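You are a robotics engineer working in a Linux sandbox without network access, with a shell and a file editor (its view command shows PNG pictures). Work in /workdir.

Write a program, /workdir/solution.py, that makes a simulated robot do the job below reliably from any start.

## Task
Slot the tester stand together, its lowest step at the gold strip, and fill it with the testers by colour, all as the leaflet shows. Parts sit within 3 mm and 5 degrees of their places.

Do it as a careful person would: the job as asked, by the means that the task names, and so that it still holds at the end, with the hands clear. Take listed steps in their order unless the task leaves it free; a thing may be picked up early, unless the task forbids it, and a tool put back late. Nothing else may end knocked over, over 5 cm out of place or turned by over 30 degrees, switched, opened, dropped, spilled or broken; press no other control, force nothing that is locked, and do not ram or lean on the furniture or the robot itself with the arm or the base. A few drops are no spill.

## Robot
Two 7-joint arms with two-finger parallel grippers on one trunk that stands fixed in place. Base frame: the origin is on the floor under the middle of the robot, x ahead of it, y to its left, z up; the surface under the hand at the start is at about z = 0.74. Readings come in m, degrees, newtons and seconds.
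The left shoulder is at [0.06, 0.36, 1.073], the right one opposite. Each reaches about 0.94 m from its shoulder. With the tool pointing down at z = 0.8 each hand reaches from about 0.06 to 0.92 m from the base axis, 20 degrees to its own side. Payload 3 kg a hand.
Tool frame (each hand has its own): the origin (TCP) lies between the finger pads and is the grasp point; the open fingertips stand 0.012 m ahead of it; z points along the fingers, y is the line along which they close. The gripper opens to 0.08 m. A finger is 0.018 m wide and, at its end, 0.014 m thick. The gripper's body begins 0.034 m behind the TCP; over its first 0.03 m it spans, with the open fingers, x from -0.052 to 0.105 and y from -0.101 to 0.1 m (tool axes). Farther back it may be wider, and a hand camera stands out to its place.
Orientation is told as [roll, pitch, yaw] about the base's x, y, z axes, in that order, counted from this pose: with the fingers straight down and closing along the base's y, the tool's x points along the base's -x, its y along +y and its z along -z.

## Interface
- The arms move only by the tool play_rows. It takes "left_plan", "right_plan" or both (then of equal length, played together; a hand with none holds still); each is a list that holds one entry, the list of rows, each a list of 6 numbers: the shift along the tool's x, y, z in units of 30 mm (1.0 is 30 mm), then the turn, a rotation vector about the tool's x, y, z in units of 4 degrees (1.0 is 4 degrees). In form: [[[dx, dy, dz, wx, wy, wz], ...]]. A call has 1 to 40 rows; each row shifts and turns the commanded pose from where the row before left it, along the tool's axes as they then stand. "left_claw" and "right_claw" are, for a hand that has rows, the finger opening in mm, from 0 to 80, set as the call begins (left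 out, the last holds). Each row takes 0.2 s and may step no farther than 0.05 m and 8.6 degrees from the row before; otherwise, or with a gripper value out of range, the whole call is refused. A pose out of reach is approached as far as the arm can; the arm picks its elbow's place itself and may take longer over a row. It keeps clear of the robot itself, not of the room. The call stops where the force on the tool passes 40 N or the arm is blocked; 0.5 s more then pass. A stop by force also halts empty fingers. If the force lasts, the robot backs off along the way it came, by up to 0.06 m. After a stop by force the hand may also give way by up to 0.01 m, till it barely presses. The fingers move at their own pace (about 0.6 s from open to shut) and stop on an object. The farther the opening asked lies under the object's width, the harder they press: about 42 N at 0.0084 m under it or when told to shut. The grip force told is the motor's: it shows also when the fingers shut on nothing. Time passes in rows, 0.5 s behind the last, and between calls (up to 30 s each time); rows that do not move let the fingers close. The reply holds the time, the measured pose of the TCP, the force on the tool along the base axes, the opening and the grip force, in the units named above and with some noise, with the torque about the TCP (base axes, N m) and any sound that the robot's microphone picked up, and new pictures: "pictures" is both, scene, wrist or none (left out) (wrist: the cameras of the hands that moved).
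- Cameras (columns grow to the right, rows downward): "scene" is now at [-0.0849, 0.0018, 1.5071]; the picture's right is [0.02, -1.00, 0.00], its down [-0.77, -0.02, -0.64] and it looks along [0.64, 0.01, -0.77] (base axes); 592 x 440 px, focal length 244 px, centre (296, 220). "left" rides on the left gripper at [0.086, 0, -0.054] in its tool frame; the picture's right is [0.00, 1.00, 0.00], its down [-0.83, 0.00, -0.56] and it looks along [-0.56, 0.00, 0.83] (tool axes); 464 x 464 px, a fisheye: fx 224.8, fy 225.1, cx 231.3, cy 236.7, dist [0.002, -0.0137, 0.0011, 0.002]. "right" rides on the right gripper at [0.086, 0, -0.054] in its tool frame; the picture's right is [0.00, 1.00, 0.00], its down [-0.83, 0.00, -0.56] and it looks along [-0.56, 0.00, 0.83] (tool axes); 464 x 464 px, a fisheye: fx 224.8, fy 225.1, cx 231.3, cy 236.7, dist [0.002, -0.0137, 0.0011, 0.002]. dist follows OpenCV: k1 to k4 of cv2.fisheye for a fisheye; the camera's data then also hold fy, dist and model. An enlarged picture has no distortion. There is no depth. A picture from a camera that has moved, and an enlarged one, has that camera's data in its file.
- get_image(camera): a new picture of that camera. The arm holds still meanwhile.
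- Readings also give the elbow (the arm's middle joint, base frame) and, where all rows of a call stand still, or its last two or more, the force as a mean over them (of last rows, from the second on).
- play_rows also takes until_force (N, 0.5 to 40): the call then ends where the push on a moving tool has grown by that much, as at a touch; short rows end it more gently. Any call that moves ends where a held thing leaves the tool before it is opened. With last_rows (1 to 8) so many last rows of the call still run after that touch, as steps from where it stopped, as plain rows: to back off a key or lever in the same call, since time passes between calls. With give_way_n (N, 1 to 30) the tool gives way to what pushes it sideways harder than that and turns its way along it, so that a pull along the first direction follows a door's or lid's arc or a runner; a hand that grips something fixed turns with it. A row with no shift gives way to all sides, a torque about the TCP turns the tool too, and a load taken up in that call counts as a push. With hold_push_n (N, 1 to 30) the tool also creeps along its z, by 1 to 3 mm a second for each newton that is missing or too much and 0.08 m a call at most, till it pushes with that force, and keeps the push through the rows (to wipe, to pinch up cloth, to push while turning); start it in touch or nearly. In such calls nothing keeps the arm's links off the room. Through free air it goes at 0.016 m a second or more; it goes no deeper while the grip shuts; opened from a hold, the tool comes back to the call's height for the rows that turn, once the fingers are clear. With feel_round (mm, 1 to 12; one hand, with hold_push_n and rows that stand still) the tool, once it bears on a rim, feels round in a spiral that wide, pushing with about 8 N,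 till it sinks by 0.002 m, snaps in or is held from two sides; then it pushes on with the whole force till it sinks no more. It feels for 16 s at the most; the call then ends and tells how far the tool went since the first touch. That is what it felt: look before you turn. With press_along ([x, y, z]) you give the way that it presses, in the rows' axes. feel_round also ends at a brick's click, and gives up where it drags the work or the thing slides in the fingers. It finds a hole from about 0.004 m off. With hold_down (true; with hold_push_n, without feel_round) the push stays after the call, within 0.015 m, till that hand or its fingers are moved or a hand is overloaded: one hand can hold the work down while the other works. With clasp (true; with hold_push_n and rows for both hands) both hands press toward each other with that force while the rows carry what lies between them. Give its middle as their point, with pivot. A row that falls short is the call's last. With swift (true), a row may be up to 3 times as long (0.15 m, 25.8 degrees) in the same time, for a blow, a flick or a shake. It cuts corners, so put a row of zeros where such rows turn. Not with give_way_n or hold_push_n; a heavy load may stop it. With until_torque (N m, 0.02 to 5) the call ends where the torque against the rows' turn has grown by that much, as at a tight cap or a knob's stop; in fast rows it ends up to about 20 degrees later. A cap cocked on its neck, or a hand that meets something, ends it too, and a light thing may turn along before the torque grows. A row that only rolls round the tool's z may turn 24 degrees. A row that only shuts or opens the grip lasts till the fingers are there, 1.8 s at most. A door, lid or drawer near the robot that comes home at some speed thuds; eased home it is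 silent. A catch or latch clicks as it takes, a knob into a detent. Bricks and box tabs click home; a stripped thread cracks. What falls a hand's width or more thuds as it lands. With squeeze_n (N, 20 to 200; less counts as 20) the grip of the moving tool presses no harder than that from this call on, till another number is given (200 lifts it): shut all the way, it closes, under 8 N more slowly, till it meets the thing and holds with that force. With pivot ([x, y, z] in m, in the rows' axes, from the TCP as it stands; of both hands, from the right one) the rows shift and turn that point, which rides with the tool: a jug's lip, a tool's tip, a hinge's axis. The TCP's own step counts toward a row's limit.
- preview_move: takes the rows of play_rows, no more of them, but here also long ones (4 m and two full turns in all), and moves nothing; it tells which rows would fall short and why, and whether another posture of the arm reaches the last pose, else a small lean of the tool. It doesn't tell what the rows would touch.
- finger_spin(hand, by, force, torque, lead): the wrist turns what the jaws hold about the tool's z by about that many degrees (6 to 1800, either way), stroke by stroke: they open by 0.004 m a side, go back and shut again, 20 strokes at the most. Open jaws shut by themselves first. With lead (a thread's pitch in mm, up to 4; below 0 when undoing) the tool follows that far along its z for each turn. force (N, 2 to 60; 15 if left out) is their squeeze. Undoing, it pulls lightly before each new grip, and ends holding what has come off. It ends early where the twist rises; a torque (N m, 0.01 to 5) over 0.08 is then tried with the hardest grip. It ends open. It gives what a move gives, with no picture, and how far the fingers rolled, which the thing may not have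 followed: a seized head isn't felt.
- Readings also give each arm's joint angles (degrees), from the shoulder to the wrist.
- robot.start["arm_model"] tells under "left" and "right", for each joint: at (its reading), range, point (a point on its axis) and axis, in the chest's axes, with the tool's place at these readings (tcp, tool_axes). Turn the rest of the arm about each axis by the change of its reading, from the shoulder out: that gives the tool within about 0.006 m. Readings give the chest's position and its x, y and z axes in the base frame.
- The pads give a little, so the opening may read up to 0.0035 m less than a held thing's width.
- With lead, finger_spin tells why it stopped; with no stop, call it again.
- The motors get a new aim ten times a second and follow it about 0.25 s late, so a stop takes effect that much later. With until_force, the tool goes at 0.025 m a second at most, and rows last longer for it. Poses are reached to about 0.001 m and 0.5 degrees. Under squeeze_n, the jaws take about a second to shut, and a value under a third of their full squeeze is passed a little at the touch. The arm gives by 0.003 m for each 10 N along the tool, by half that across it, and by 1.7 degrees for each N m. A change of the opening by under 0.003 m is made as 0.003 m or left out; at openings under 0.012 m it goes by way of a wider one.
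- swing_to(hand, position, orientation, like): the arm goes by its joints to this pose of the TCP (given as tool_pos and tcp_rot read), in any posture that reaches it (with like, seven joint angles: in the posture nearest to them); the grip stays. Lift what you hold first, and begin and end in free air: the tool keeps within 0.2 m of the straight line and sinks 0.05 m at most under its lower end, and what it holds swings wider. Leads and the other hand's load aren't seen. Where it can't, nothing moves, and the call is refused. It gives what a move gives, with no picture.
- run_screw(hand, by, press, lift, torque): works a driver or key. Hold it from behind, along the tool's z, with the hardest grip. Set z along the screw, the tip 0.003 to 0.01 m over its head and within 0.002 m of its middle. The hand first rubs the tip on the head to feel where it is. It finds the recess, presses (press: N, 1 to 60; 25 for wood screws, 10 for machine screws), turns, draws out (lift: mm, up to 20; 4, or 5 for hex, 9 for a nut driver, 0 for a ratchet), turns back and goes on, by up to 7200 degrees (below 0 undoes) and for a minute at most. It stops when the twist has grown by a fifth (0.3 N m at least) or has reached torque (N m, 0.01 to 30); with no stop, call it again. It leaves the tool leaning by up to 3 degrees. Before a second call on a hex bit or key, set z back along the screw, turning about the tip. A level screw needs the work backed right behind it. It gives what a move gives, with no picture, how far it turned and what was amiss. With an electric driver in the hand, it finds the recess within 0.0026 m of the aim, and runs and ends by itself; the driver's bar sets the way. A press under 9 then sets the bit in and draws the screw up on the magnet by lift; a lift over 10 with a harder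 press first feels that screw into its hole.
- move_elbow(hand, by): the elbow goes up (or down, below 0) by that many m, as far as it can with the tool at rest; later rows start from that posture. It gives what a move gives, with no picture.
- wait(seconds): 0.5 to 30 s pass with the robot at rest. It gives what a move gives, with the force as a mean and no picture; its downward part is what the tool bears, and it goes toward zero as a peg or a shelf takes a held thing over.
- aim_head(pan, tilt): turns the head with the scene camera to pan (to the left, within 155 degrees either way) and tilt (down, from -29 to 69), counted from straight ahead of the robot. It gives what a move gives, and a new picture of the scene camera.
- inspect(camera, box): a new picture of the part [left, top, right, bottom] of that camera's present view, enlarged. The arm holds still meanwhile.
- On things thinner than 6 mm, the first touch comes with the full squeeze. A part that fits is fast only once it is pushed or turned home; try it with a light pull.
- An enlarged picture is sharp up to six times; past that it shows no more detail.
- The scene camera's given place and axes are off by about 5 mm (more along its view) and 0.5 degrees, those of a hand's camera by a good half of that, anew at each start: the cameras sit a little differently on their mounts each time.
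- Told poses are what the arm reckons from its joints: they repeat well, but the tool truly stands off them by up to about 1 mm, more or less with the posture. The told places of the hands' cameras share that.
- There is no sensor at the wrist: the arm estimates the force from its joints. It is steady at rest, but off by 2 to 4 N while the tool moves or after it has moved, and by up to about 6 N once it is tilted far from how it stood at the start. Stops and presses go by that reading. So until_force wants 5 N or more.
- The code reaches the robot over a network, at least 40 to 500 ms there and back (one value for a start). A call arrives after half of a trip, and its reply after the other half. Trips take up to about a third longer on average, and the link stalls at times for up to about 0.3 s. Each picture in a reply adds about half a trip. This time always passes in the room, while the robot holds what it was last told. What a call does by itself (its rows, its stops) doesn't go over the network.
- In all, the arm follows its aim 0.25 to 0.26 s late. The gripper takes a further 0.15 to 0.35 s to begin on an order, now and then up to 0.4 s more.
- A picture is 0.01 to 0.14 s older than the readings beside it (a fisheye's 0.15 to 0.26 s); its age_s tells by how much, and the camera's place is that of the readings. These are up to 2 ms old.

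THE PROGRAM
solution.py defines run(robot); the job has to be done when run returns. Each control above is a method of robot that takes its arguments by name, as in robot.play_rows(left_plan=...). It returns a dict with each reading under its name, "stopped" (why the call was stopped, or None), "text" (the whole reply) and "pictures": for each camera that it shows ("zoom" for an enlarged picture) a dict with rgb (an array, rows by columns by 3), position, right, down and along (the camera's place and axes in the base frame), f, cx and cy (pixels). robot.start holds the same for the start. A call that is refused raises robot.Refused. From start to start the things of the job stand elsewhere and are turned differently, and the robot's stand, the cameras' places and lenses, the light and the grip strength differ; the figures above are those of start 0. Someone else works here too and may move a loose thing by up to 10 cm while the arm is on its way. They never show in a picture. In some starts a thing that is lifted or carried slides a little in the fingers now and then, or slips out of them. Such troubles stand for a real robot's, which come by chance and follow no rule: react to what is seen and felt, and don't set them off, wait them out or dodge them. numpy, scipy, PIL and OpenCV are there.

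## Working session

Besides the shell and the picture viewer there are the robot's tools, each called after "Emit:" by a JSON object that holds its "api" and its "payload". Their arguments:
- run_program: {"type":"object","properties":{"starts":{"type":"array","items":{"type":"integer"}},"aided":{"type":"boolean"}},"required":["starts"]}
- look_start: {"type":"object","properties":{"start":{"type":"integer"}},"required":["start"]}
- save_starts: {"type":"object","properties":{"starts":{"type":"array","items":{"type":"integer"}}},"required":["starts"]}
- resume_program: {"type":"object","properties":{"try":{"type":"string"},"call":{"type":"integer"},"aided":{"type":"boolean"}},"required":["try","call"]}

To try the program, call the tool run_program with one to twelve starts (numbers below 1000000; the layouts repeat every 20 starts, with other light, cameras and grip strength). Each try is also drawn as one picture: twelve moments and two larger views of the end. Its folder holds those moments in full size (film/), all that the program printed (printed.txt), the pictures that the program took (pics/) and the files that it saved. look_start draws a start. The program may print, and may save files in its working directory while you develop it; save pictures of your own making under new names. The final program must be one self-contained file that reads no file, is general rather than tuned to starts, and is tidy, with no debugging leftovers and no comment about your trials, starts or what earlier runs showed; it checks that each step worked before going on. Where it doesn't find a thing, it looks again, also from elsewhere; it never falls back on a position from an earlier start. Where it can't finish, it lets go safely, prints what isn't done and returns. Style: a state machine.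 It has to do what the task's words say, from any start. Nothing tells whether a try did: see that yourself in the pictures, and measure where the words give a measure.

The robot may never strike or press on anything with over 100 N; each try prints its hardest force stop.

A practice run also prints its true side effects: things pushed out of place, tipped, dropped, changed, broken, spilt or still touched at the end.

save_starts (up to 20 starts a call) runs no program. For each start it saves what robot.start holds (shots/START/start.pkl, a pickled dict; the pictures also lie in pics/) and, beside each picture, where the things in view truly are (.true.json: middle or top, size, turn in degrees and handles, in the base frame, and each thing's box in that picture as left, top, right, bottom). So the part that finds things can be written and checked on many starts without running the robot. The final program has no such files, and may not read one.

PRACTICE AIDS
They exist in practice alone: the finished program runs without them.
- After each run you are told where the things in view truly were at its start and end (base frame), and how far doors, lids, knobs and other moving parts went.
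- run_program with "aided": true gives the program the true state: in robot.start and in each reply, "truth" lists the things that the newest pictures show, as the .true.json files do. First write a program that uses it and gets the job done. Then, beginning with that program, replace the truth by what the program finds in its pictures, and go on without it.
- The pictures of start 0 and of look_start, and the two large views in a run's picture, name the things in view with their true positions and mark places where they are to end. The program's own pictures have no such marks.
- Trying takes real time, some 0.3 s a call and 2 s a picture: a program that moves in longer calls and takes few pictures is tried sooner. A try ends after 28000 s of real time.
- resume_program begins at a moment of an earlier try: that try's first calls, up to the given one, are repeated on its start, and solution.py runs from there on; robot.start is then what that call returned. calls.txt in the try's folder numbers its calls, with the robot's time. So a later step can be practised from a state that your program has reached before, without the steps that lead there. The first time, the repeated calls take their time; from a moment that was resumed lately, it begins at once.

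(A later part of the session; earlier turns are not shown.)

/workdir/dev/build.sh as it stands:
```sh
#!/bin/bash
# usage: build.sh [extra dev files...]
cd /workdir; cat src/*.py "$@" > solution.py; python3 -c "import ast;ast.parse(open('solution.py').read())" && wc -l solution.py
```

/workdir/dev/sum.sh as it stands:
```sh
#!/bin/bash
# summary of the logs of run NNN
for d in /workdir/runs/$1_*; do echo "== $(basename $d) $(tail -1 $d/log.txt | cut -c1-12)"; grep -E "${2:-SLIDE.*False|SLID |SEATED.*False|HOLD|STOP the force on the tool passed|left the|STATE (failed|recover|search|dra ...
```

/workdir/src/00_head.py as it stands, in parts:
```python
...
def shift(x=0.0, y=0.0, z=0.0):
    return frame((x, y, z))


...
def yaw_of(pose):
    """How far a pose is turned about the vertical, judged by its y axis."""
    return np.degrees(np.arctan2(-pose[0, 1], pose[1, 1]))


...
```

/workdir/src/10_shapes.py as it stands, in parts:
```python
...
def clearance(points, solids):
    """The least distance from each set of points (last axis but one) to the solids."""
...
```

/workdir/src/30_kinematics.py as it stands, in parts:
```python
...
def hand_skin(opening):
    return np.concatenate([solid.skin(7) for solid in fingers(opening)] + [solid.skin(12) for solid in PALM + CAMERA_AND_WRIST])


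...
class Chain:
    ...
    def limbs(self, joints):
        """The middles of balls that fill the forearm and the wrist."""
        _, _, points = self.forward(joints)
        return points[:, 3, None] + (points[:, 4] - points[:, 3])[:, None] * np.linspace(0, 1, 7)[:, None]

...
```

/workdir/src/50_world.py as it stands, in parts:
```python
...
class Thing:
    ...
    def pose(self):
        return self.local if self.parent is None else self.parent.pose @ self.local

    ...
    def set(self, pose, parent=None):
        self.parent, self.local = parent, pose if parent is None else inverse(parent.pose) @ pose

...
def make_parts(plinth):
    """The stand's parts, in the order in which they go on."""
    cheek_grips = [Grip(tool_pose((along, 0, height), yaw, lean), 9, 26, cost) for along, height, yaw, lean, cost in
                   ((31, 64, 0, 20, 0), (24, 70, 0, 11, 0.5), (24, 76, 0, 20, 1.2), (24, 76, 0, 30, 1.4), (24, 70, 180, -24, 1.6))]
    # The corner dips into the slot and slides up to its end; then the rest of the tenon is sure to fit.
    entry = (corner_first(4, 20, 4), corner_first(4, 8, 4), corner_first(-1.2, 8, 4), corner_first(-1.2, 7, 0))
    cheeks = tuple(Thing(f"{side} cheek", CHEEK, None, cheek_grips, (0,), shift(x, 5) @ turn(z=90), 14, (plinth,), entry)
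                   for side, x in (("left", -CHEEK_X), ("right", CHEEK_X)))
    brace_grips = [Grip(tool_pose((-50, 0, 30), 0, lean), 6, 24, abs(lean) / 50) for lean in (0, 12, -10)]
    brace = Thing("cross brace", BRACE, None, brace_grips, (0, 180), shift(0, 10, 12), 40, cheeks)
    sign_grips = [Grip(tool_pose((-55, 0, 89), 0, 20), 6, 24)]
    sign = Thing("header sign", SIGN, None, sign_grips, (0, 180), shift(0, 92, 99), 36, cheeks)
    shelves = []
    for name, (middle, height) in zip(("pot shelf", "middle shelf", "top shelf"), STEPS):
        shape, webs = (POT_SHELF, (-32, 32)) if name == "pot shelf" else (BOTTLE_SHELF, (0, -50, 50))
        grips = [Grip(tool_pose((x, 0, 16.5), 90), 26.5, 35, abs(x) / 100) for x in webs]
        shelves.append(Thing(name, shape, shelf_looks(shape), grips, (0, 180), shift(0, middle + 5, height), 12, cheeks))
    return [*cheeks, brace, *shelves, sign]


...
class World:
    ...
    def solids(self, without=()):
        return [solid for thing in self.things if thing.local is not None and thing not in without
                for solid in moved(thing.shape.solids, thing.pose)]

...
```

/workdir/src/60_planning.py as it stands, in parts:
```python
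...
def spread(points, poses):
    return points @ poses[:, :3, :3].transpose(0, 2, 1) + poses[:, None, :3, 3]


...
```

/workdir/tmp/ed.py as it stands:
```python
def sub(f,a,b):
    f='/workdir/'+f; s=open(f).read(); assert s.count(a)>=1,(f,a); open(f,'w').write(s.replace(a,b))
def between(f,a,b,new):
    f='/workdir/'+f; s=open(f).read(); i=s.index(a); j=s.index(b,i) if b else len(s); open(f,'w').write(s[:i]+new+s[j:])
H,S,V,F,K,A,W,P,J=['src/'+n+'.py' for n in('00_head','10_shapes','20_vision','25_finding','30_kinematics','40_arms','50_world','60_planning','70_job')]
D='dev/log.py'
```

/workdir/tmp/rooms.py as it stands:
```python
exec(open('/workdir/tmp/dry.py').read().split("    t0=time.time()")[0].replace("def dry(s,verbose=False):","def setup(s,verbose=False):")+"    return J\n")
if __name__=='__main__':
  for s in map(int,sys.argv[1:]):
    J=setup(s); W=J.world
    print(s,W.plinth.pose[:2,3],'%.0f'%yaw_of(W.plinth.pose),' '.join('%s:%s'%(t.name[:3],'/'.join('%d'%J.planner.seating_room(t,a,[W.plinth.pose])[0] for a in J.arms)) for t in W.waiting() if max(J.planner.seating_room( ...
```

```bash
cd /workdir; cat > tmp/t3.py <<'E'
import sys
args=sys.argv[1:]; sys.argv=sys.argv[:1]
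exec(open('/workdir/tmp/rooms.py').read())
np.set_printoptions(precision=1,suppress=True,linewidth=200)
def detail(J,arm,pose,opening,solids):
    room,j=J.planner.room(arm,[pose]); sk=spread(hand_skin(opening),np.array([pose]))
    return 'room %.0f gap %.1f limb %.0f'%(room[0],clearance(sk,solids)[0],clearance(arm.chain.limbs(j),solids)[0]-68)
for s in (6,19):
    J=setup(s); W=J.world
    if s==6: W.plinth.set(shift(-20,20)@W.plinth.pose)
    W.cheeks[0].parent,W.cheeks[0].local=W.plinth,W.cheeks[0].seat
    t=W.cheeks[1]; so=W.solids([t]); print(s,'rack',W.rack.pose[:2,3],yaw_of(W.rack.pose))
    for a in J.arms:
        for i,g in enumerate(t.grips): print(a.side,i,'take',detail(J,a,t.pose@g.tool,g.opening,so),'| put',detail(J,a,W.plinth.pose@t.seat@g.tool,g.release,so))
J=setup(11); W=J.world; print([(t.name,t.pose[:2,3],yaw_of(t.pose)) for t in W.shelves+[W.plinth,W.leaflet]])
E
python3 tmp/t3.py
```

```text
6 rack [ 602.5 -323.7] 5.0
left 0 take room -99 gap -2.0 limb 132 | put room 56 gap 49.6 limb 132
left 1 take room -99 gap 3.9 limb 132 | put room 63 gap 56.5 limb 132
left 2 take room -99 gap 5.8 limb 132 | put room 56 gap 58.7 limb 132
left 3 take room -99 gap 0.4 limb 132 | put room 52 gap 48.7 limb 132
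left 4 take room -99 gap -2.0 limb 132 | put room 12 gap 55.4 limb 132
right 0 take room 33 gap -2.0 limb 132 | put room -7 gap 49.6 limb 132
right 1 take room 43 gap 3.9 limb 132 | put room -3 gap 56.5 limb 132
right 2 take room 34 gap 5.8 limb 132 | put room -7 gap 58.7 limb 132
right 3 take room 18 gap 0.4 limb 132 | put room -10 gap 48.7 limb 132
right 4 take room 27 gap -2.0 limb 132 | put room 60 gap 55.4 limb 132
19 rack [ 647.9 -301.8] -13.999999999999998
left 0 take room -99 gap -2.0 limb 132 | put room 50 gap 49.6 limb 132
left 1 take room -99 gap 3.9 limb 45 | put room 55 gap 56.5 limb 132
left 2 take room -99 gap 5.8 limb 132 | put room 51 gap 90.9 limb 132
left 3 take room -99 gap 0.4 limb 132 | put room 49 gap 76.5 limb 132
left 4 take room -99 gap -2.0 limb 132 | put room 12 gap 55.4 limb 132
right 0 take room 42 gap -2.0 limb 132 | put room -11 gap 49.6 limb 132
right 1 take room 54 gap 3.9 limb 132 | put room -6 gap 56.5 limb 132
right 2 take room 43 gap 5.8 limb 132 | put room -11 gap 90.9 limb 132
right 3 take room 29 gap 0.4 limb 132 | put room -13 gap 76.5 limb 132
right 4 take room 37 gap -2.0 limb 132 | put room 56 gap 55.4 limb 132
[('pot shelf', array([599., 345.]), np.float64(-2.0)), ('middle shelf', array([567., 259.]), np.float64(1.0)), ('top shelf', array([567., 177.]), np.float64(1.0)), ('plinth', array([571.,  74.]), np.float64(-91.0)), ('leaflet', array([766.8, 354.6]), np.float64(1.0557971698676087))]
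```

```bash
cd /workdir; cat > tmp/e.py <<'E'
exec(open('/workdir/tmp/ed.py').read())
sub(W,"((31, 64, 0, 20, 0), (24, 70, 0, 11, 0.5), (24, 76, 0, 20, 1.2), (24, 76, 0, 30, 1.4), (24, 70, 180, -24, 1.6))]",
 "((31, 64, 0, 20, 0), (24, 70, 0, 11, 0.5), (24, 76, 0, 20, 1.2), (24, 76, 0, 30, 1.4), (24, 76, 180, -24, 1.6))]")
E
python3 tmp/e.py; dev/build.sh dev/log.py; (python3 tmp/dry.py 6 & python3 tmp/dry.py 19; wait)
```

```text
1795 solution.py
19 plinth [615. -19.] -174 table x0 282 wp None 1.3s lefR rigR4 holdr HO croR HO potL1 midL topL heaR pinL1 purL1 teaL blaR broL redL oraL1 bluL whiL yelL greL finish[] 8s
6 plinth [676. -70.] -176 table x0 270 wp [656. -50.] 3.2s DRAG(('left', array([-107.,  -15.]))) lefR rigR4 holdr HO croR HO potL1 midL topL heaR pinL1 purL teaL blaL broL redR oraL bluL whiL yelL greL finish[] 10s
```

Emit:
{"api": "run_program", "payload": {"starts": [100,101,102,103,104,105,106,107,108,109,110,111]}}

```text
start 100: the program ran to its end; ended at 656 s after 384 calls; force stops 0; side effects: none; picture: runs/019_start100/film.png
truly, at the start (base frame, m): stand plinth middle [0.588, -0.025, 0.753], turned -7.0 degrees; stepped cheek middle [0.635, -0.192, 0.82], turned 0.0 degrees; stepped cheek middle [0.634, -0.242, 0.82], turned 0.0 degrees; cross brace middle [0.634, -0.292, 0.766], turned 0.0 degrees; header sign middle [0.634, -0.342, 0.801], turned 0.0 degrees; tester pot middle [0.379, -0.223, 0.76], turned 20.0 degrees; tester pot middle [0.343, 0.102, 0.76], turned 78.0 degrees; tester pot middle [0.343, -0.374, 0.76], turned -153.0 degrees; pot shelf middle [0.561, 0.3, 0.746], turned 3.0 degrees; tester dropper middle [0.482, 0.5, 0.784], turned 134.0 degrees; tester dropper middle [0.405, -0.32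, 0.784], turned -160.0 degrees; tester dropper middle [0.408, 0.093, 0.784], turned 99.0 degrees; tester dropper middle [0.409, -0.04, 0.784], turned -175.0 degrees; bottle shelf middle [0.566, 0.216, 0.746], turned 0.0 degrees; tester spray middle [0.394, 0.018, 0.784], turned -60.0 degrees; tester spray middle [0.588, -0.447, 0.784], turned 37.0 degrees
truly, at the end (base frame, m): stand plinth middle [0.588, -0.025, 0.753], turned -7.0 degrees; stepped cheek middle [0.482, -0.007, 0.826], turned 83.0 degrees; stepped cheek middle [0.696, -0.034, 0.826], turned 83.0 degrees; cross brace middle [0.59, -0.015, 0.797], turned -7.0 degrees; header sign middle [0.6, 0.066, 0.92], turned 173.0 degrees; tester pot middle [0.516, -0.084, 0.81], turned -77.0 degrees; tester pot middle [0.58, -0.092, 0.81], turned 67.0 degrees; tester pot middle [0.643, -0.1, 0.81], turned 136.0 degrees; pot shelf middle [0.58, -0.092, 0.792], turned -7.0 degrees; tester dropper middle [0.513, -0.027, 0.866], turned -93.0 degrees; tester dropper middle [0.562, -0.033, 0.866], turned 101.0 degrees; tester dropper middle [0.612, -0.039, 0.866], turned 180.0 degrees; tester dropper middle [0.662, -0.046, 0.866], turned -111.0 degrees; bottle shelf middle [0.594, 0.022, 0.856], turned -7.0 degrees; tester spray middle [0.52, 0.032, 0.898], turned 7.0 degrees; tester spray middle [0.57, 0.026, 0.898], turned 41.0 degrees
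Not done: teal spray

start 101: the program ran to its end; ended at 829 s after 400 calls; force stops 2, the hardest at 40 N; side effects: none; picture: runs/019_start101/film.png
truly, at the start (base frame, m): stand plinth middle [0.722, 0.112, 0.753], turned -92.0 degrees; stepped cheek middle [0.706, -0.13, 0.82], turned 16.0 degrees; stepped cheek middle [0.719, -0.178, 0.82], turned 16.0 degrees; cross brace middle [0.733, -0.226, 0.766], turned 16.0 degrees; header sign middle [0.747, -0.274, 0.801], turned 16.0 degrees; tester pot middle [0.528, 0.037, 0.76], turned -57.0 degrees; tester pot middle [0.433, 0.261, 0.76], turned 125.0 degrees; tester pot middle [0.461, -0.334, 0.76], turned -69.0 degrees; pot shelf middle [0.695, 0.416, 0.746], turned 1.0 degrees; tester dropper middle [0.779, 0.581, 0.784], turned -26.0 degrees; tester dropper middle [0.5, -0.138, 0.784], turned -74.0 degrees; tester dropper middle [0.473, -0.027, 0.784], turned -34.0 degrees; tester dropper middle [0.423, 0.359, 0.784], turned 79.0 degrees; bottle shelf middle [0.691, 0.311, 0.746], turned 2.0 degrees; tester spray middle [0.615, 0.581, 0.784], turned 174.0 degrees; tester spray middle [0.441, -0.208, 0.784], turned -9.0 degrees
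truly, at the end (base frame, m): stand plinth middle [0.67, 0.095, 0.753], turned -91.0 degrees; stepped cheek middle [0.677, 0.203, 0.826], turned -1.0 degrees; stepped cheek middle [0.674, -0.013, 0.826], turned -1.0 degrees; cross brace middle [0.681, 0.095, 0.797], turned 89.0 degrees; header sign middle [0.762, 0.093, 0.92], turned 89.0 degrees; tester pot middle [0.604, 0.16, 0.81], turned -162.0 degrees; tester pot middle [0.603, 0.096, 0.81], turned 136.0 degrees; tester pot middle [0.602, 0.032, 0.81], turned -43.0 degrees; pot shelf middle [0.603, 0.096, 0.792], turned 89.0 degrees; tester dropper middle [0.661, 0.171, 0.866], turned -27.0 degrees; tester dropper middle [0.66, 0.12, 0.866], turned -48.0 degrees; tester dropper middle [0.66, 0.07, 0.866], turned -21.0 degrees; tester dropper middle [0.659, 0.02, 0.866], turned 75.0 degrees; bottle shelf middle [0.718, 0.093, 0.856], turned 89.0 degrees; tester spray middle [0.72, 0.168, 0.898], turned -172.0 degrees; tester spray middle [0.719, 0.118, 0.898], turned 1.0 degrees
The stand is built and filled.

start 102: the program ran to its end; ended at 692 s after 383 calls; force stops 0; side effects: none; picture: runs/019_start102/film.png
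truly, at the start (base frame, m): stand plinth middle [0.591, 0.016, 0.753], turned -101.0 degrees; stepped cheek middle [0.59, -0.181, 0.82], turned 2.0 degrees; stepped cheek middle [0.592, -0.231, 0.82], turned 2.0 degrees; cross brace middle [0.594, -0.281, 0.766], turned 2.0 degrees; header sign middle [0.596, -0.331, 0.801], turned 2.0 degrees; tester pot middle [0.433, -0.407, 0.76], turned -12.0 degrees; tester pot middle [0.34, 0.242, 0.76], turned -74.0 degrees; tester pot middle [0.373, -0.21, 0.76], turned 105.0 degrees; pot shelf middle [0.589, 0.322, 0.746], turned -1.0 degrees; tester dropper middle [0.413, 0.209, 0.784], turned -92.0 degrees; tester dropper middle [0.642, -0.395, 0.784], turned -61.0 degrees; tester dropper middle [0.346, -0.117, 0.784], turned 28.0 degrees; tester dropper middle [0.413, -0.121, 0.784], turned 5.0 degrees; bottle shelf middle [0.589, 0.222, 0.746], turned 2.0 degrees; tester spray middle [0.41, -0.046, 0.784], turned -177.0 degrees; tester spray middle [0.513, -0.436, 0.784], turned -116.0 degrees
truly, at the end (base frame, m): stand plinth middle [0.591, 0.016, 0.753], turned -101.0 degrees; stepped cheek middle [0.617, 0.121, 0.826], turned -11.0 degrees; stepped cheek middle [0.575, -0.091, 0.826], turned -11.0 degrees; cross brace middle [0.601, 0.014, 0.797], turned 79.0 degrees; header sign middle [0.681, -0.002, 0.92], turned 79.0 degrees; tester pot middle [0.538, 0.092, 0.81], turned -169.0 degrees; tester pot middle [0.525, 0.03, 0.81], turned -89.0 degrees; tester pot middle [0.512, -0.033, 0.81], turned 121.0 degrees; pot shelf middle [0.525, 0.03, 0.792], turned 79.0 degrees; tester dropper middle [0.597, 0.093, 0.866], turned -104.0 degrees; tester dropper middle [0.586, 0.044, 0.866], turned -45.0 degrees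; tester dropper middle [0.577, -0.006, 0.866], turned 44.0 degrees; tester dropper middle [0.567, -0.056, 0.866], turned 5.0 degrees; bottle shelf middle [0.638, 0.007, 0.856], turned 79.0 degrees; tester spray middle [0.654, 0.08, 0.898], turned 36.0 degrees; tester spray middle [0.644, 0.031, 0.898], turned 170.0 degrees
The stand is built and filled.

start 103: the program ran to its end; ended at 617 s after 340 calls; force stops 0; side effects: none; picture: runs/019_start103/film.png
truly, at the start (base frame, m): stand plinth middle [0.606, 0.054, 0.753], turned 82.0 degrees; stepped cheek middle [0.585, -0.135, 0.82], turned 0.0 degrees; stepped cheek middle [0.585, -0.185, 0.82], turned 0.0 degrees; cross brace middle [0.585, -0.235, 0.766], turned 0.0 degrees; header sign middle [0.585, -0.285, 0.801], turned 0.0 degrees; tester pot middle [0.366, -0.243, 0.76], turned 164.0 degrees; tester pot middle [0.414, 0.079, 0.76], turned 178.0 degrees; tester pot middle [0.397, -0.157, 0.76], turned -120.0 degrees; pot shelf middle [0.578, 0.356, 0.746], turned -2.0 degrees; tester dropper middle [0.402, 0.309, 0.784], turned -134.0 degrees; tester dropper middle [0.412, -0.337, 0.784], turned -33.0 degrees; tester dropper middle [0.361, -0.091, 0.784], turned -93.0 degrees; tester dropper middle [0.431, -0.042, 0.784], turned 69.0 degrees; bottle shelf middle [0.566, 0.257, 0.746], turned -4.0 degrees; tester spray middle [0.409, 0.016, 0.784], turned 133.0 degrees; tester spray middle [0.624, -0.36, 0.784], turned -44.0 degrees
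truly, at the end (base frame, m): stand plinth middle [0.607, 0.054, 0.753], turned 83.0 degrees; stepped cheek middle [0.588, -0.053, 0.826], turned 173.0 degrees; stepped cheek middle [0.616, 0.161, 0.826], turned 173.0 degrees; cross brace middle [0.597, 0.054, 0.797], turned -97.0 degrees; header sign middle [0.516, 0.065, 0.92], turned -97.0 degrees; tester pot middle [0.666, -0.019, 0.81], turned 168.0 degrees; tester pot middle [0.675, 0.046, 0.81], turned -12.0 degrees; tester pot middle [0.682, 0.109, 0.81], turned -115.0 degrees; pot shelf middle [0.674, 0.045, 0.792], turned -97.0 degrees; tester dropper middle [0.608, -0.023, 0.866], turned -126.0 degrees; tester dropper middle [0.615, 0.027, 0.866], turned -40.0 degrees; tester dropper middle [0.62, 0.077, 0.866], turned 107.0 degrees; tester dropper middle [0.627, 0.127, 0.866], turned -77.0 degrees; bottle shelf middle [0.617, 0.052, 0.824], turned -97.0 degrees; tester spray middle [0.549, -0.015, 0.898], turned -69.0 degrees; tester spray middle [0.557, 0.035, 0.898], turned -24.0 degrees
The stand is built and filled.

start 104: the program ran to its end; ended at 845 s after 398 calls; force stops 0; side effects: none; picture: runs/019_start104/film.png
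truly, at the start (base frame, m): stand plinth middle [0.592, -0.071, 0.753], turned -86.0 degrees; stepped cheek middle [0.632, -0.265, 0.82], turned -1.0 degrees; stepped cheek middle [0.631, -0.315, 0.82], turned -1.0 degrees; cross brace middle [0.63, -0.365, 0.766], turned -1.0 degrees; header sign middle [0.628, -0.415, 0.801], turned -1.0 degrees; tester pot middle [0.422, -0.031, 0.76], turned 132.0 degrees; tester pot middle [0.355, 0.161, 0.76], turned -76.0 degrees; tester pot middle [0.347, -0.376, 0.76], turned 179.0 degrees; pot shelf middle [0.604, 0.214, 0.746], turned 0.0 degrees; tester dropper middle [0.401, 0.284, 0.784], turned -179.0 degrees; tester dropper middle [0.407, -0.422, 0.784], turned -167.0 degrees; tester dropper middle [0.33, -0.268, 0.784], turned 80.0 degrees; tester dropper middle [0.373, 0.098, 0.784], turned -157.0 degrees; bottle shelf middle [0.567, 0.128, 0.746], turned -2.0 degrees; tester spray middle [0.424, -0.296, 0.784], turned 43.0 degrees; tester spray middle [0.353, -0.158, 0.784], turned 22.0 degrees
truly, at the end (base frame, m): stand plinth middle [0.592, -0.071, 0.753], turned -86.0 degrees; stepped cheek middle [0.59, 0.037, 0.826], turned 4.0 degrees; stepped cheek middle [0.605, -0.179, 0.826], turned 4.0 degrees; cross brace middle [0.603, -0.071, 0.797], turned 94.0 degrees; header sign middle [0.684, -0.065, 0.92], turned 94.0 degrees; tester pot middle [0.521, -0.013, 0.81], turned 136.0 degrees; tester pot middle [0.525, -0.076, 0.81], turned -75.0 degrees; tester pot middle [0.53, -0.141, 0.81], turned 45.0 degrees; pot shelf middle [0.525, -0.076, 0.792], turned -86.0 degrees; tester dropper middle [0.577, 0.002, 0.866], turned -175.0 degrees; tester dropper middle [0.581, -0.048, 0.866], turned 59.0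 degrees; tester dropper middle [0.584, -0.098, 0.866], turned 111.0 degrees; tester dropper middle [0.587, -0.148, 0.866], turned -156.0 degrees; bottle shelf middle [0.582, -0.073, 0.824], turned -86.0 degrees; tester spray middle [0.635, 0.006, 0.898], turned -118.0 degrees; tester spray middle [0.639, -0.044, 0.898], turned 52.0 degrees
The stand is built and filled.

start 105: the program ran to its end; ended at 661 s after 374 calls; force stops 0; side effects: none; picture: runs/019_start105/film.png
truly, at the start (base frame, m): stand plinth middle [0.597, 0.009, 0.753], turned -97.0 degrees; stepped cheek middle [0.617, -0.207, 0.82], turned 3.0 degrees; stepped cheek middle [0.619, -0.257, 0.82], turned 3.0 degrees; cross brace middle [0.621, -0.307, 0.766], turned 3.0 degrees; header sign middle [0.624, -0.357, 0.801], turned 3.0 degrees; tester pot middle [0.418, -0.168, 0.76], turned 30.0 degrees; tester pot middle [0.471, 0.387, 0.76], turned -69.0 degrees; tester pot middle [0.43, -0.333, 0.76], turned 40.0 degrees; pot shelf middle [0.58, 0.307, 0.746], turned -1.0 degrees; tester dropper middle [0.375, 0.309, 0.784], turned 77.0 degrees; tester dropper middle [0.374, -0.233, 0.784], turned 12.0 degrees; tester dropper middle [0.379, 0.141, 0.784], turned 161.0 degrees; tester dropper middle [0.405, -0.053, 0.784], turned -148.0 degrees; bottle shelf middle [0.586, 0.216, 0.746], turned -6.0 degrees; tester spray middle [0.329, 0.001, 0.784], turned -26.0 degrees; tester spray middle [0.328, -0.108, 0.784], turned 114.0 degrees
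truly, at the end (base frame, m): stand plinth middle [0.597, 0.009, 0.753], turned -97.0 degrees; stepped cheek middle [0.615, 0.116, 0.826], turned -7.0 degrees; stepped cheek middle [0.59, -0.099, 0.826], turned -7.0 degrees; cross brace middle [0.607, 0.008, 0.797], turned 83.0 degrees; header sign middle [0.689, -0.001, 0.92], turned 83.0 degrees; tester pot middle [0.538, 0.081, 0.81], turned 23.0 degrees; tester pot middle [0.531, 0.017, 0.81], turned 55.0 degrees; tester pot middle [0.524, -0.046, 0.81], turned 45.0 degrees; pot shelf middle [0.53, 0.017, 0.792], turned 83.0 degrees; tester dropper middle [0.596, 0.084, 0.866], turned 70.0 degrees; tester dropper middle [0.589, 0.035, 0.866], turned 17.0 degrees; tester dropper middle [0.584, -0.015, 0.866], turned 151.0 degrees; tester dropper middle [0.578, -0.065, 0.866], turned -127.0 degrees; bottle shelf middle [0.646, 0.003, 0.856], turned 83.0 degrees; tester spray middle [0.654, 0.077, 0.898], turned 147.0 degrees; tester spray middle [0.649, 0.028, 0.898], turned 149.0 degrees
The stand is built and filled.

start 106: the program ran to its end; ended at 836 s after 404 calls; force stops 0; side effects: none; picture: runs/019_start106/film.png
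truly, at the start (base frame, m): stand plinth middle [0.676, -0.07, 0.753], turned -176.0 degrees; stepped cheek middle [0.596, -0.249, 0.82], turned 5.0 degrees; stepped cheek middle [0.601, -0.299, 0.82], turned 5.0 degrees; cross brace middle [0.605, -0.349, 0.766], turned 5.0 degrees; header sign middle [0.609, -0.399, 0.801], turned 5.0 degrees; tester pot middle [0.314, -0.109, 0.76], turned -36.0 degrees; tester pot middle [0.423, 0.025, 0.76], turned -53.0 degrees; tester pot middle [0.343, -0.305, 0.76], turned 130.0 degrees; pot shelf middle [0.504, 0.468, 0.746], turned 178.0 degrees; tester dropper middle [0.353, 0.165, 0.784], turned 56.0 degrees; tester dropper middle [0.549, -0.478, 0.784], turned -56.0 degrees; tester dropper middle [0.367, 0.335, 0.784], turned 57.0 degrees; tester dropper middle [0.385, -0.162, 0.784], turned 161.0 degrees; bottle shelf middle [0.532, 0.187, 0.746], turned 13.0 degrees; tester spray middle [0.566, 0.097, 0.784], turned 72.0 degrees; tester spray middle [0.391, -0.048, 0.784], turned -102.0 degrees
truly, at the end (base frame, m): stand plinth middle [0.657, -0.056, 0.753], turned -176.0 degrees; stepped cheek middle [0.765, -0.053, 0.826], turned -86.0 degrees; stepped cheek middle [0.55, -0.068, 0.826], turned -86.0 degrees; cross brace middle [0.658, -0.066, 0.797], turned -176.0 degrees; header sign middle [0.664, -0.148, 0.92], turned -176.0 degrees; tester pot middle [0.716, 0.015, 0.81], turned -18.0 degrees; tester pot middle [0.652, 0.011, 0.81], turned -53.0 degrees; tester pot middle [0.589, 0.007, 0.81], turned 131.0 degrees; pot shelf middle [0.653, 0.012, 0.792], turned -176.0 degrees; tester dropper middle [0.731, -0.04, 0.866], turned 164.0 degrees; tester dropper middle [0.681, -0.044, 0.866], turned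 -159.0 degrees; tester dropper middle [0.633, -0.048, 0.866], turned -167.0 degrees; tester dropper middle [0.583, -0.051, 0.866], turned 162.0 degrees; bottle shelf middle [0.657, -0.046, 0.824], turned 4.0 degrees; tester spray middle [0.735, -0.099, 0.898], turned -14.0 degrees; tester spray middle [0.686, -0.102, 0.898], turned -86.0 degrees
The stand is built and filled.

start 107: the program ran to its end; ended at 863 s after 466 calls; force stops 0; side effects: none; picture: runs/019_start107/film.png
truly, at the start (base frame, m): stand plinth middle [0.738, 0.064, 0.753], turned -105.0 degrees; stepped cheek middle [0.807, -0.163, 0.82], turned -4.0 degrees; stepped cheek middle [0.803, -0.213, 0.82], turned -4.0 degrees; cross brace middle [0.8, -0.262, 0.766], turned -4.0 degrees; header sign middle [0.796, -0.312, 0.801], turned -4.0 degrees; tester pot middle [0.512, -0.166, 0.76], turned -174.0 degrees; tester pot middle [0.62, 0.466, 0.76], turned 97.0 degrees; tester pot middle [0.597, -0.199, 0.76], turned 18.0 degrees; pot shelf middle [0.695, 0.359, 0.746], turned 3.0 degrees; tester dropper middle [0.515, 0.023, 0.784], turned 33.0 degrees; tester dropper middle [0.479, -0.316, 0.784], turned -100.0 degrees; tester dropper middle [0.5, 0.399, 0.784], turned -58.0 degrees; tester dropper middle [0.499, -0.058, 0.784], turned 74.0 degrees; bottle shelf middle [0.719, 0.279, 0.746], turned -2.0 degrees; tester spray middle [0.481, 0.275, 0.784], turned 23.0 degrees; tester spray middle [0.496, 0.189, 0.784], turned 140.0 degrees
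truly, at the end (base frame, m): stand plinth middle [0.686, 0.043, 0.753], turned -105.0 degrees; stepped cheek middle [0.72, 0.146, 0.826], turned -15.0 degrees; stepped cheek middle [0.663, -0.063, 0.826], turned -15.0 degrees; cross brace middle [0.696, 0.04, 0.797], turned 75.0 degrees; header sign middle [0.775, 0.019, 0.92], turned 75.0 degrees; tester pot middle [0.639, 0.123, 0.81], turned 170.0 degrees; tester pot middle [0.622, 0.062, 0.81], turned 108.0 degrees; tester pot middle [0.605, 0.0, 0.81], turned 15.0 degrees; pot shelf middle [0.622, 0.061, 0.792], turned 75.0 degrees; tester dropper middle [0.696, 0.117, 0.866], turned 32.0 degrees; tester dropper middle [0.683, 0.069, 0.866], turned -89.0 degrees; tester dropper middle [0.67, 0.022, 0.866], turned 28.0 degrees; tester dropper middle [0.656, -0.026, 0.866], turned 71.0 degrees; bottle shelf middle [0.733, 0.031, 0.856], turned 75.0 degrees; tester spray middle [0.752, 0.103, 0.898], turned -56.0 degrees; tester spray middle [0.739, 0.054, 0.898], turned 136.0 degrees
The stand is built and filled.

start 108: the program ran to its end; ended at 738 s after 381 calls; force stops 0; side effects: none; picture: runs/019_start108/film.png
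truly, at the start (base frame, m): stand plinth middle [0.613, -0.032, 0.753], turned -84.0 degrees; stepped cheek middle [0.596, -0.229, 0.82], turned -1.0 degrees; stepped cheek middle [0.595, -0.279, 0.82], turned -1.0 degrees; cross brace middle [0.594, -0.329, 0.766], turned -1.0 degrees; header sign middle [0.593, -0.379, 0.801], turned -1.0 degrees; tester pot middle [0.419, -0.149, 0.76], turned 37.0 degrees; tester pot middle [0.405, 0.095, 0.76], turned -83.0 degrees; tester pot middle [0.348, -0.245, 0.76], turned 59.0 degrees; pot shelf middle [0.55, 0.276, 0.746], turned 0.0 degrees; tester dropper middle [0.401, 0.213, 0.784], turned 150.0 degrees; tester dropper middle [0.765, -0.443, 0.784], turned 167.0 degrees; tester dropper middle [0.367, 0.348, 0.784], turned 18.0 degrees; tester dropper middle [0.36, -0.019, 0.784], turned 141.0 degrees; bottle shelf middle [0.586, 0.175, 0.746], turned -3.0 degrees; tester spray middle [0.333, 0.112, 0.784], turned -16.0 degrees; tester spray middle [0.464, -0.501, 0.784], turned -48.0 degrees
truly, at the end (base frame, m): stand plinth middle [0.613, -0.032, 0.753], turned -84.0 degrees; stepped cheek middle [0.607, 0.076, 0.826], turned 6.0 degrees; stepped cheek middle [0.629, -0.139, 0.826], turned 6.0 degrees; cross brace middle [0.623, -0.031, 0.797], turned 96.0 degrees; header sign middle [0.705, -0.023, 0.92], turned 96.0 degrees; tester pot middle [0.54, 0.026, 0.81], turned 43.0 degrees; tester pot middle [0.546, -0.038, 0.81], turned -81.0 degrees; tester pot middle [0.553, -0.102, 0.81], turned -174.0 degrees; pot shelf middle [0.546, -0.038, 0.792], turned -84.0 degrees; tester dropper middle [0.595, 0.042, 0.866], turned 155.0 degrees; tester dropper middle [0.6, -0.008, 0.866], turned -176.0 degrees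; tester dropper middle [0.605, -0.057, 0.866], turned -25.0 degrees; tester dropper middle [0.611, -0.107, 0.866], turned 25.0 degrees; bottle shelf middle [0.661, -0.027, 0.856], turned 96.0 degrees; tester spray middle [0.654, 0.048, 0.898], turned -130.0 degrees; tester spray middle [0.659, -0.002, 0.898], turned -121.0 degrees
The stand is built and filled.

start 109: the program ran to its end; ended at 761 s after 420 calls; force stops 0; side effects: none; picture: runs/019_start109/film.png
truly, at the start (base frame, m): stand plinth middle [0.808, 0.091, 0.753], turned -180.0 degrees; stepped cheek middle [0.716, -0.075, 0.82], turned 4.0 degrees; stepped cheek middle [0.72, -0.125, 0.82], turned 4.0 degrees; cross brace middle [0.724, -0.175, 0.766], turned 4.0 degrees; header sign middle [0.727, -0.225, 0.801], turned 4.0 degrees; tester pot middle [0.516, 0.09, 0.76], turned -132.0 degrees; tester pot middle [0.487, 0.006, 0.76], turned 178.0 degrees; tester pot middle [0.443, -0.285, 0.76], turned -24.0 degrees; pot shelf middle [0.695, 0.413, 0.746], turned -179.0 degrees; tester dropper middle [0.483, 0.214, 0.784], turned -97.0 degrees; tester dropper middle [0.499, -0.166, 0.784], turned -85.0 degrees; tester dropper middle [0.603, 0.026, 0.784], turned 42.0 degrees; tester dropper middle [0.429, -0.185, 0.784], turned -3.0 degrees; bottle shelf middle [0.697, 0.323, 0.746], turned 2.0 degrees; tester spray middle [0.425, 0.384, 0.784], turned -59.0 degrees; tester spray middle [0.438, -0.101, 0.784], turned 62.0 degrees
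truly, at the end (base frame, m): stand plinth middle [0.717, 0.107, 0.753], turned -180.0 degrees; stepped cheek middle [0.825, 0.103, 0.826], turned -90.0 degrees; stepped cheek middle [0.609, 0.102, 0.826], turned -90.0 degrees; cross brace middle [0.717, 0.097, 0.797], turned 0.0 degrees; header sign middle [0.713, 0.015, 0.934], turned 0.0 degrees; tester pot middle [0.78, 0.175, 0.81], turned 139.0 degrees; tester pot middle [0.716, 0.175, 0.81], turned 164.0 degrees; tester pot middle [0.652, 0.174, 0.81], turned -27.0 degrees; pot shelf middle [0.716, 0.175, 0.792], turned -180.0 degrees; tester dropper middle [0.793, 0.118, 0.866], turned -65.0 degrees; tester dropper middle [0.742, 0.119, 0.866], turned -73.0 degrees; tester dropper middle [0.692, 0.118, 0.866], turned -35.0 degrees; tester dropper middle [0.642, 0.118, 0.866], turned -6.0 degrees; bottle shelf middle [0.717, 0.118, 0.824], turned 0.0 degrees; tester spray middle [0.792, 0.059, 0.898], turned -27.0 degrees; tester spray middle [0.742, 0.06, 0.898], turned 74.0 degrees
The stand is built and filled.

start 110: the program ran to its end; ended at 890 s after 476 calls; force stops 6, the hardest at 40 N; side effects: none; picture: runs/019_start110/film.png
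truly, at the start (base frame, m): stand plinth middle [0.689, -0.013, 0.753], turned 91.0 degrees; stepped cheek middle [0.58, -0.213, 0.82], turned 12.0 degrees; stepped cheek middle [0.59, -0.262, 0.82], turned 12.0 degrees; cross brace middle [0.6, -0.311, 0.766], turned 12.0 degrees; header sign middle [0.61, -0.36, 0.801], turned 12.0 degrees; tester pot middle [0.444, 0.029, 0.76], turned -44.0 degrees; tester pot middle [0.327, 0.27, 0.76], turned 157.0 degrees; tester pot middle [0.371, -0.28, 0.76], turned 45.0 degrees; pot shelf middle [0.574, 0.282, 0.746], turned -3.0 degrees; tester dropper middle [0.374, 0.118, 0.784], turned -102.0 degrees; tester dropper middle [0.401, -0.143, 0.784], turned -132.0 degrees; tester dropper middle [0.412, 0.317, 0.784], turned 114.0 degrees; tester dropper middle [0.375, 0.025, 0.784], turned -34.0 degrees; bottle shelf middle [0.568, 0.186, 0.746], turned -7.0 degrees; tester spray middle [0.419, 0.408, 0.784], turned -136.0 degrees; tester spray middle [0.329, -0.039, 0.784], turned -11.0 degrees
truly, at the end (base frame, m): stand plinth middle [0.647, -0.008, 0.753], turned 96.0 degrees; stepped cheek middle [0.654, -0.116, 0.826], turned -174.0 degrees; stepped cheek middle [0.631, 0.099, 0.826], turned -174.0 degrees; cross brace middle [0.637, -0.008, 0.797], turned 96.0 degrees; header sign middle [0.556, -0.017, 0.92], turned -84.0 degrees; tester pot middle [0.722, -0.064, 0.81], turned 55.0 degrees; tester pot middle [0.714, 0.0, 0.81], turned 151.0 degrees; tester pot middle [0.707, 0.063, 0.81], turned 33.0 degrees; pot shelf middle [0.715, 0.0, 0.792], turned -84.0 degrees; tester dropper middle [0.666, -0.08, 0.866], turned 39.0 degrees; tester dropper middle [0.661, -0.031, 0.866], turned -125.0 degrees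; tester dropper middle [0.655, 0.019, 0.866], turned 135.0 degrees; tester dropper middle [0.65, 0.069, 0.866], turned -28.0 degrees; bottle shelf middle [0.599, -0.013, 0.856], turned -84.0 degrees; tester spray middle [0.607, -0.087, 0.898], turned -10.0 degrees; tester spray middle [0.601, -0.038, 0.898], turned -9.0 degrees
The stand is built and filled.

start 111: the program ran to its end; ended at 673 s after 365 calls; force stops 0; side effects: none; picture: runs/019_start111/film.png
truly, at the start (base frame, m): stand plinth middle [0.571, 0.074, 0.753], turned -91.0 degrees; stepped cheek middle [0.568, -0.104, 0.82], turned -1.0 degrees; stepped cheek middle [0.567, -0.154, 0.82], turned -1.0 degrees; cross brace middle [0.567, -0.204, 0.766], turned -1.0 degrees; header sign middle [0.566, -0.254, 0.801], turned -1.0 degrees; tester pot middle [0.348, -0.343, 0.76], turned -50.0 degrees; tester pot middle [0.388, 0.333, 0.76], turned -70.0 degrees; tester pot middle [0.541, -0.355, 0.76], turned -126.0 degrees; pot shelf middle [0.599, 0.345, 0.746], turned -2.0 degrees; tester dropper middle [0.404, 0.399, 0.784], turned -51.0 degrees; tester dropper middle [0.727, -0.377, 0.784], turned -26.0 degrees; tester dropper middle [0.384, 0.082, 0.784], turned 112.0 degrees; tester dropper middle [0.339, -0.157, 0.784], turned 93.0 degrees; bottle shelf middle [0.567, 0.259, 0.746], turned 1.0 degrees; tester spray middle [0.343, 0.451, 0.784], turned -124.0 degrees; tester spray middle [0.377, -0.274, 0.784], turned -12.0 degrees
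truly, at the end (base frame, m): stand plinth middle [0.571, 0.074, 0.753], turned -91.0 degrees; stepped cheek middle [0.579, 0.182, 0.826], turned -1.0 degrees; stepped cheek middle [0.574, -0.034, 0.826], turned -1.0 degrees; cross brace middle [0.581, 0.074, 0.797], turned 89.0 degrees; header sign middle [0.663, 0.072, 0.92], turned -91.0 degrees; tester pot middle [0.506, 0.141, 0.81], turned -37.0 degrees; tester pot middle [0.503, 0.077, 0.81], turned -60.0 degrees; tester pot middle [0.502, 0.012, 0.81], turned 154.0 degrees; pot shelf middle [0.504, 0.076, 0.792], turned 88.0 degrees; tester dropper middle [0.563, 0.149, 0.866], turned -113.0 degrees; tester dropper middle [0.562, 0.1, 0.866], turned -16.0 degrees; tester dropper middle [0.56, 0.05, 0.866], turned 108.0 degrees; tester dropper middle [0.559, -0.001, 0.866], turned 119.0 degrees; bottle shelf middle [0.62, 0.073, 0.856], turned 88.0 degrees; tester spray middle [0.622, 0.148, 0.898], turned 145.0 degrees; tester spray middle [0.621, 0.098, 0.898], turned -2.0 degrees
The stand is built and filled.
```

```bash
cd /workdir; dev/sum.sh 019 "SLIDE.*False|SLID |SEATED.*False|HOLD|STOP the force on the tool passed|left the|STATE (failed|recover|search|draw|set_aside)|REFUSED|Traceback|Error|heard|sound|thud" 150 16
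```

```text
== 019_start100 655.5 #384 S
119.0 #65    SLID header sign [ 6.7 -0.9 -2.9 -0.5 -2.3 -0.3]
153.8 #86    SLID cross brace [-0.1  0.6  0.6  0.2  1.6  0.1]
159.1 #89    SLIDE cross brace r False end-home [-0.6  0.7  9.9] miss 13.7 fails 0
161.0 #90 STATE failed cross brace
184.7 #104    SLID header sign [ 7.6  0.3  3.8 -0.2 -1.3 -0.1]
213.2 #120     play_ l 4  [591.2 301.4 956.3] [  0.1  -0.1 -87.1] F [-1.6 -0.6  1.4] gap 0.0 STOP the held thing left the tool heard: thud
213.2 #120 STATE recover
213.2 #120 STATE failed pot shelf
213.2 #120 STATE search
314.2 #181    SLID header sign [-3.5  1.7  8.   0.4  0.5  0.4]
318.2 #184    SLID header sign [ 4.   0.2 12.7  0.   0.4 -0.2]
395.1 #230    REFUSED swing_to it found no way there; nothing moved
395.1 #230 STATE recover
395.1 #230 STATE failed teal spray
396.2 #232    REFUSED swing_to it found no way there; nothing moved
396.2 #232 STATE recover
== 019_start101 828.8 #400 S
 43.5 #19 STATE set_aside white pot
 84.4 #32 STATE draw_plinth
307.3 #143     play_ l 1 {'left_claw': 0.0} [726.5 414.9 757.5] [ -0.2  -0.1 -89.3] F [ 0.4 -1.6  1. ] gap 25.8 STOP the force on the tool passed its 
379.7 #179     play_ l 1 {'left_claw': 0.0} [691.4 311.8 757.3] [  0.3   0.1 -87.8] F [-0.3 -0.1  0.9] gap 25.8 STOP the force on the tool passed its 
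== 019_start102 692.0 #383 S
277.1 #152 STATE failed top shelf
278.4 #153 STATE failed top shelf
610.6 #337    SLID white pot [ 0.2 -0.  -0.2  0.4  2.6 -0.1]
== 019_start103 616.9 #340 S
151.8 #78    SLID cross brace [ 0.6  1.2  0.9  0.1  1.  -0.1]
== 019_start104 845.0 #398 S
217.3 #99 STATE failed pot shelf
218.8 #100 STATE failed pot shelf
247.8 #115    SLIDE pot shelf r False end-home [-0.1 -0.1 10.6] miss 10.8 fails 2
249.9 #116 STATE failed pot shelf
685.8 #321 STATE failed blue dropper
799.6 #377    REFUSED swing_to it found no way there; nothing moved
799.6 #377 STATE recover
799.6 #377 STATE failed green pot
799.6 #378    REFUSED swing_to it found no way there; nothing moved
799.6 #378 STATE recover
799.6 #378 STATE failed green pot
799.6 #379    REFUSED swing_to it found no way there; nothing moved
799.6 #379 STATE recover
799.6 #379 STATE failed green pot
== 019_start105 661.2 #374 S
165.8 #91    SLID cross brace [-0.7 -0.   3.9  0.   2.1  0.3]
== 019_start106 835.6 #404 S
 45.8 #20 STATE draw_plinth
227.3 #104    SLID cross brace [-0.7 -0.6  0.4  0.5  1.6 -0.2]
297.2 #137    SLIDE pot shelf l False end-home [ 0.5  0.  11.1] miss 11.1 fails 0
299.3 #138 STATE failed pot shelf
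405.0 #194    SLID header sign [-0.1  0.5 -1.3 -0.  -2.1  0.2]
405.0 #194    SLIDE header sign r False end-home [-0.1 -0.  13. ] miss 23.4 fails 0
407.4 #195 STATE failed header sign
421.6 #204    SLID header sign [ 0.1 -0.1  0.2 -0.1 -2.4 -0. ]
421.6 #204    SLIDE header sign r False end-home [-0.6 -0.2 13.3] miss 22.8 fails 1
424.0 #205 STATE failed header sign
430.9 #207    SLID header sign [-0.4 -0.8  0.4  0.2  1.2 -0.1]
== 019_start107 863.2 #466 S
 90.6 #37 STATE draw_plinth
148.3 #70    SLID left cheek [ 0.3  0.9 -1.7  0.1 -0.4 -0.1]
153.0 #73    SLID left cheek [-0.1 -0.1  0.2  0.1 -0.1 -0.1]
239.1 #121    SLID cross brace [-0.4  0.   0.5  0.2  1.5  0.3]
292.8 #148 STATE failed pot shelf
295.6 #150 STATE failed pot shelf
322.1 #165    SLIDE pot shelf l False end-home [ 0.4 -0.5 11.6] miss 11.9 fails 2
323.8 #166 STATE failed pot shelf
336.1 #175    SLIDE pot shelf l False end-home [ 0.6  0.3 11.7] miss 11.7 fails 3
337.8 #176 STATE failed pot shelf
431.9 #228    SLID header sign [1.9 0.2 4.1 0.1 0.8 0. ]
545.8 #293 STATE failed black spray
545.8 #293 STATE search
589.0 #314 STATE failed black spray
589.0 #314 STATE search
607.2 #323 STATE failed black spray
== 019_start108 737.7 #381 S
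540.1 #280    REFUSED swing_to it found no way there; nothing moved
540.1 #280 STATE recover
540.1 #280 STATE failed orange dropper
695.3 #360 STATE failed green pot
699.5 #362 STATE failed green pot
== 019_start109 760.9 #420 S
 43.8 #20 STATE set_aside orange dropper
 82.4 #33 STATE set_aside teal spray
113.8 #48 STATE draw_plinth
147.9 #70 STATE draw_plinth
424.2 #227    SLID header sign [ 3.9  0.6 11.8  0.3 -1.3 -0.3]
429.2 #230    SLID header sign [ 0.5 -0.2  2.1 -0.  -0.7  0. ]
453.3 #243    SLID pink spray [15.2 -0.2 20.1  0.6 -0.6 -0.3]
== 019_start110 889.6 #476 S
 43.9 #21 STATE draw_plinth
 79.7 #36     play_ l 3  [663.   93.5 777. ] [  0.1  34.8 -88.5] F [ 1.3 -1.5 -0.8] gap 80.0 STOP the force on the tool passed its limit at 40 N (the 
 79.7 #36 STATE recover
 79.7 #36 STATE draw_plinth
 93.6 #46     play_ l 3  [681.9  93.8 776.9] [  0.1  35.  -88.3] F [ 2.  -0.1  0.7] gap 80.0 STOP the force on the tool passed its limit at 40 N (the 
 93.6 #46 STATE recover
 93.6 #46 STATE draw_plinth
110.1 #58     play_ l 3  [673.2  94.1 776.9] [  0.1  35.  -87.8] F [-0.1  0.9  2.4] gap 80.0 STOP the force on the tool passed its limit at 40 N (the 
110.1 #58 STATE recover
110.1 #58 STATE draw_plinth
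127.6 #71     play_ l 3  [661.9  94.8 777.2] [  0.   34.8 -87.1] F [ 0.7  1.  -0.4] gap 80.0 STOP the force on the tool passed its limit at 40 N (the 
127.6 #71 STATE recover
127.6 #71 STATE draw_plinth
153.6 #90 STATE draw_plinth
179.6 #104 STATE draw_plinth
195.4 #113     play_ l 3  [644.6 102.3 776.7] [ 0.  35.2 95.5] F [-1.6  2.  -0.3] gap 80.0 STOP the force on the tool passed its limit at 40 N (the re
== 019_start111 673.0 #365 S
565.1 #308    REFUSED swing_to it found no way there; nothing moved
565.1 #308 STATE recover
565.1 #308 STATE failed white pot
637.6 #346 STATE failed green pot
```

```bash
cd /workdir; for d in runs/019_*; do sed -i 's/  stops so far.*N$//; s/\(stops so far: [0-9]*, the hardest at [0-9]* N\)//' $d/log.txt; done; grep -n -A40 "^ *41[5-9]\.[0-9] #22[3-6] STATE put" runs/019_start109/log.txt | cut -c1-170 | head -60; echo; awk '$2>="#240" && $2<="#246" && length($2)==4' runs/019_start109/log.txt | cut -c1-170
```

```text
448.0 #240     play_ l 3  [424.9 383.4 834.8] [  -0.2  -27.9 -120.1] F [-0.5 -0.8  1.7] gap 17.5  
448.0 #240 STATE put pink spray left turn 240 grip [1] seating True
449.2 #241     play_ l 2  [425.1 383.8 908.8] [  -0.2  -27.8 -120. ] F [-0.4 -2.1 -0.8] gap 17.5  
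452.3 #242     swing l 0  [791.   58.9 973.6] [  0.1 -28.1 -90.2] F [-0.7 -1.3 -0.5] gap 17.2  
453.3 #243     play_ l 2  [791.2  58.9 973.4] [  0.1 -28.1 -90.2] F [-0.2 -0.9 -0.1] gap 17.2  
453.3 #243    LOOK left 243
453.3 #243       fit SPRAY pr 1.2 d [ 0.8 -1.7  2.2 -0.1 -0.   0. ] q 0.32 134
453.3 #243       fit SPRAY pr 5 d [ 4.5 -0.1 -6.2  0.4  0.2 -0.2] q 0.43 138
453.3 #243       fit SPRAY pr 5 d [ 6.7 -0.2  4.2  0.6 -0.6 -0.3] q 0.85 159
453.3 #243       fit SPRAY pr 10 d [ 4.6 -0.1 -6.2  0.4  0.1 -0.2] q 0.43 138
453.3 #243    SLID pink spray [15.2 -0.2 20.1  0.6 -0.6 -0.3]
453.3 #243       fit group22 pr 5.0 d [-0.1 -0.3  0.   0.   0.   0.4] q 0.65 1067
453.3 #243       fit group22 pr 16 d [-0.1 -0.3  0.   0.   0.   0.4] q 0.65 1067
453.3 #243       fit group1 pr 1.2 d [-0.1 -0.3  0.8  0.  -0.  -0.1] q 0.91 361
455.4 #244     play_ l 2  [791.5  56.2 992.9] [  0.7 -27.  -90. ] F [-0.5 -1.9 -0.6] gap 17.2  
456.7 #245     play_ l 1 {'until_force': 9} [791.5  56.  972.6] [  0.7 -27.1 -90. ] F [-0.4 -1.4  2.1] gap 17.2  
457.7 #246     play_ l 2  [791.5  56.  972.7] [  0.7 -27.1 -90. ] F [-0.4 -1.4  2.2] gap 17.2  
457.7 #246    LOOK left 246
457.7 #246       fit SPRAY pr 1.2 d [-0.3 -0.2 -0.2  0.1  0.  -0. ] q 0.87 158
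457.7 #246       fit group22 pr 5.0 d [0.3 0.2 0.  0.  0.  0. ] q 0.64 1062
457.7 #246       fit group22 pr 16 d [0.3 0.2 0.  0.  0.  0. ] q 0.64 1062
457.7 #246       fit group1 pr 1.2 d [-0.3 -0.3  0.9  0.  -0.  -0.1] q 0.84 359
```

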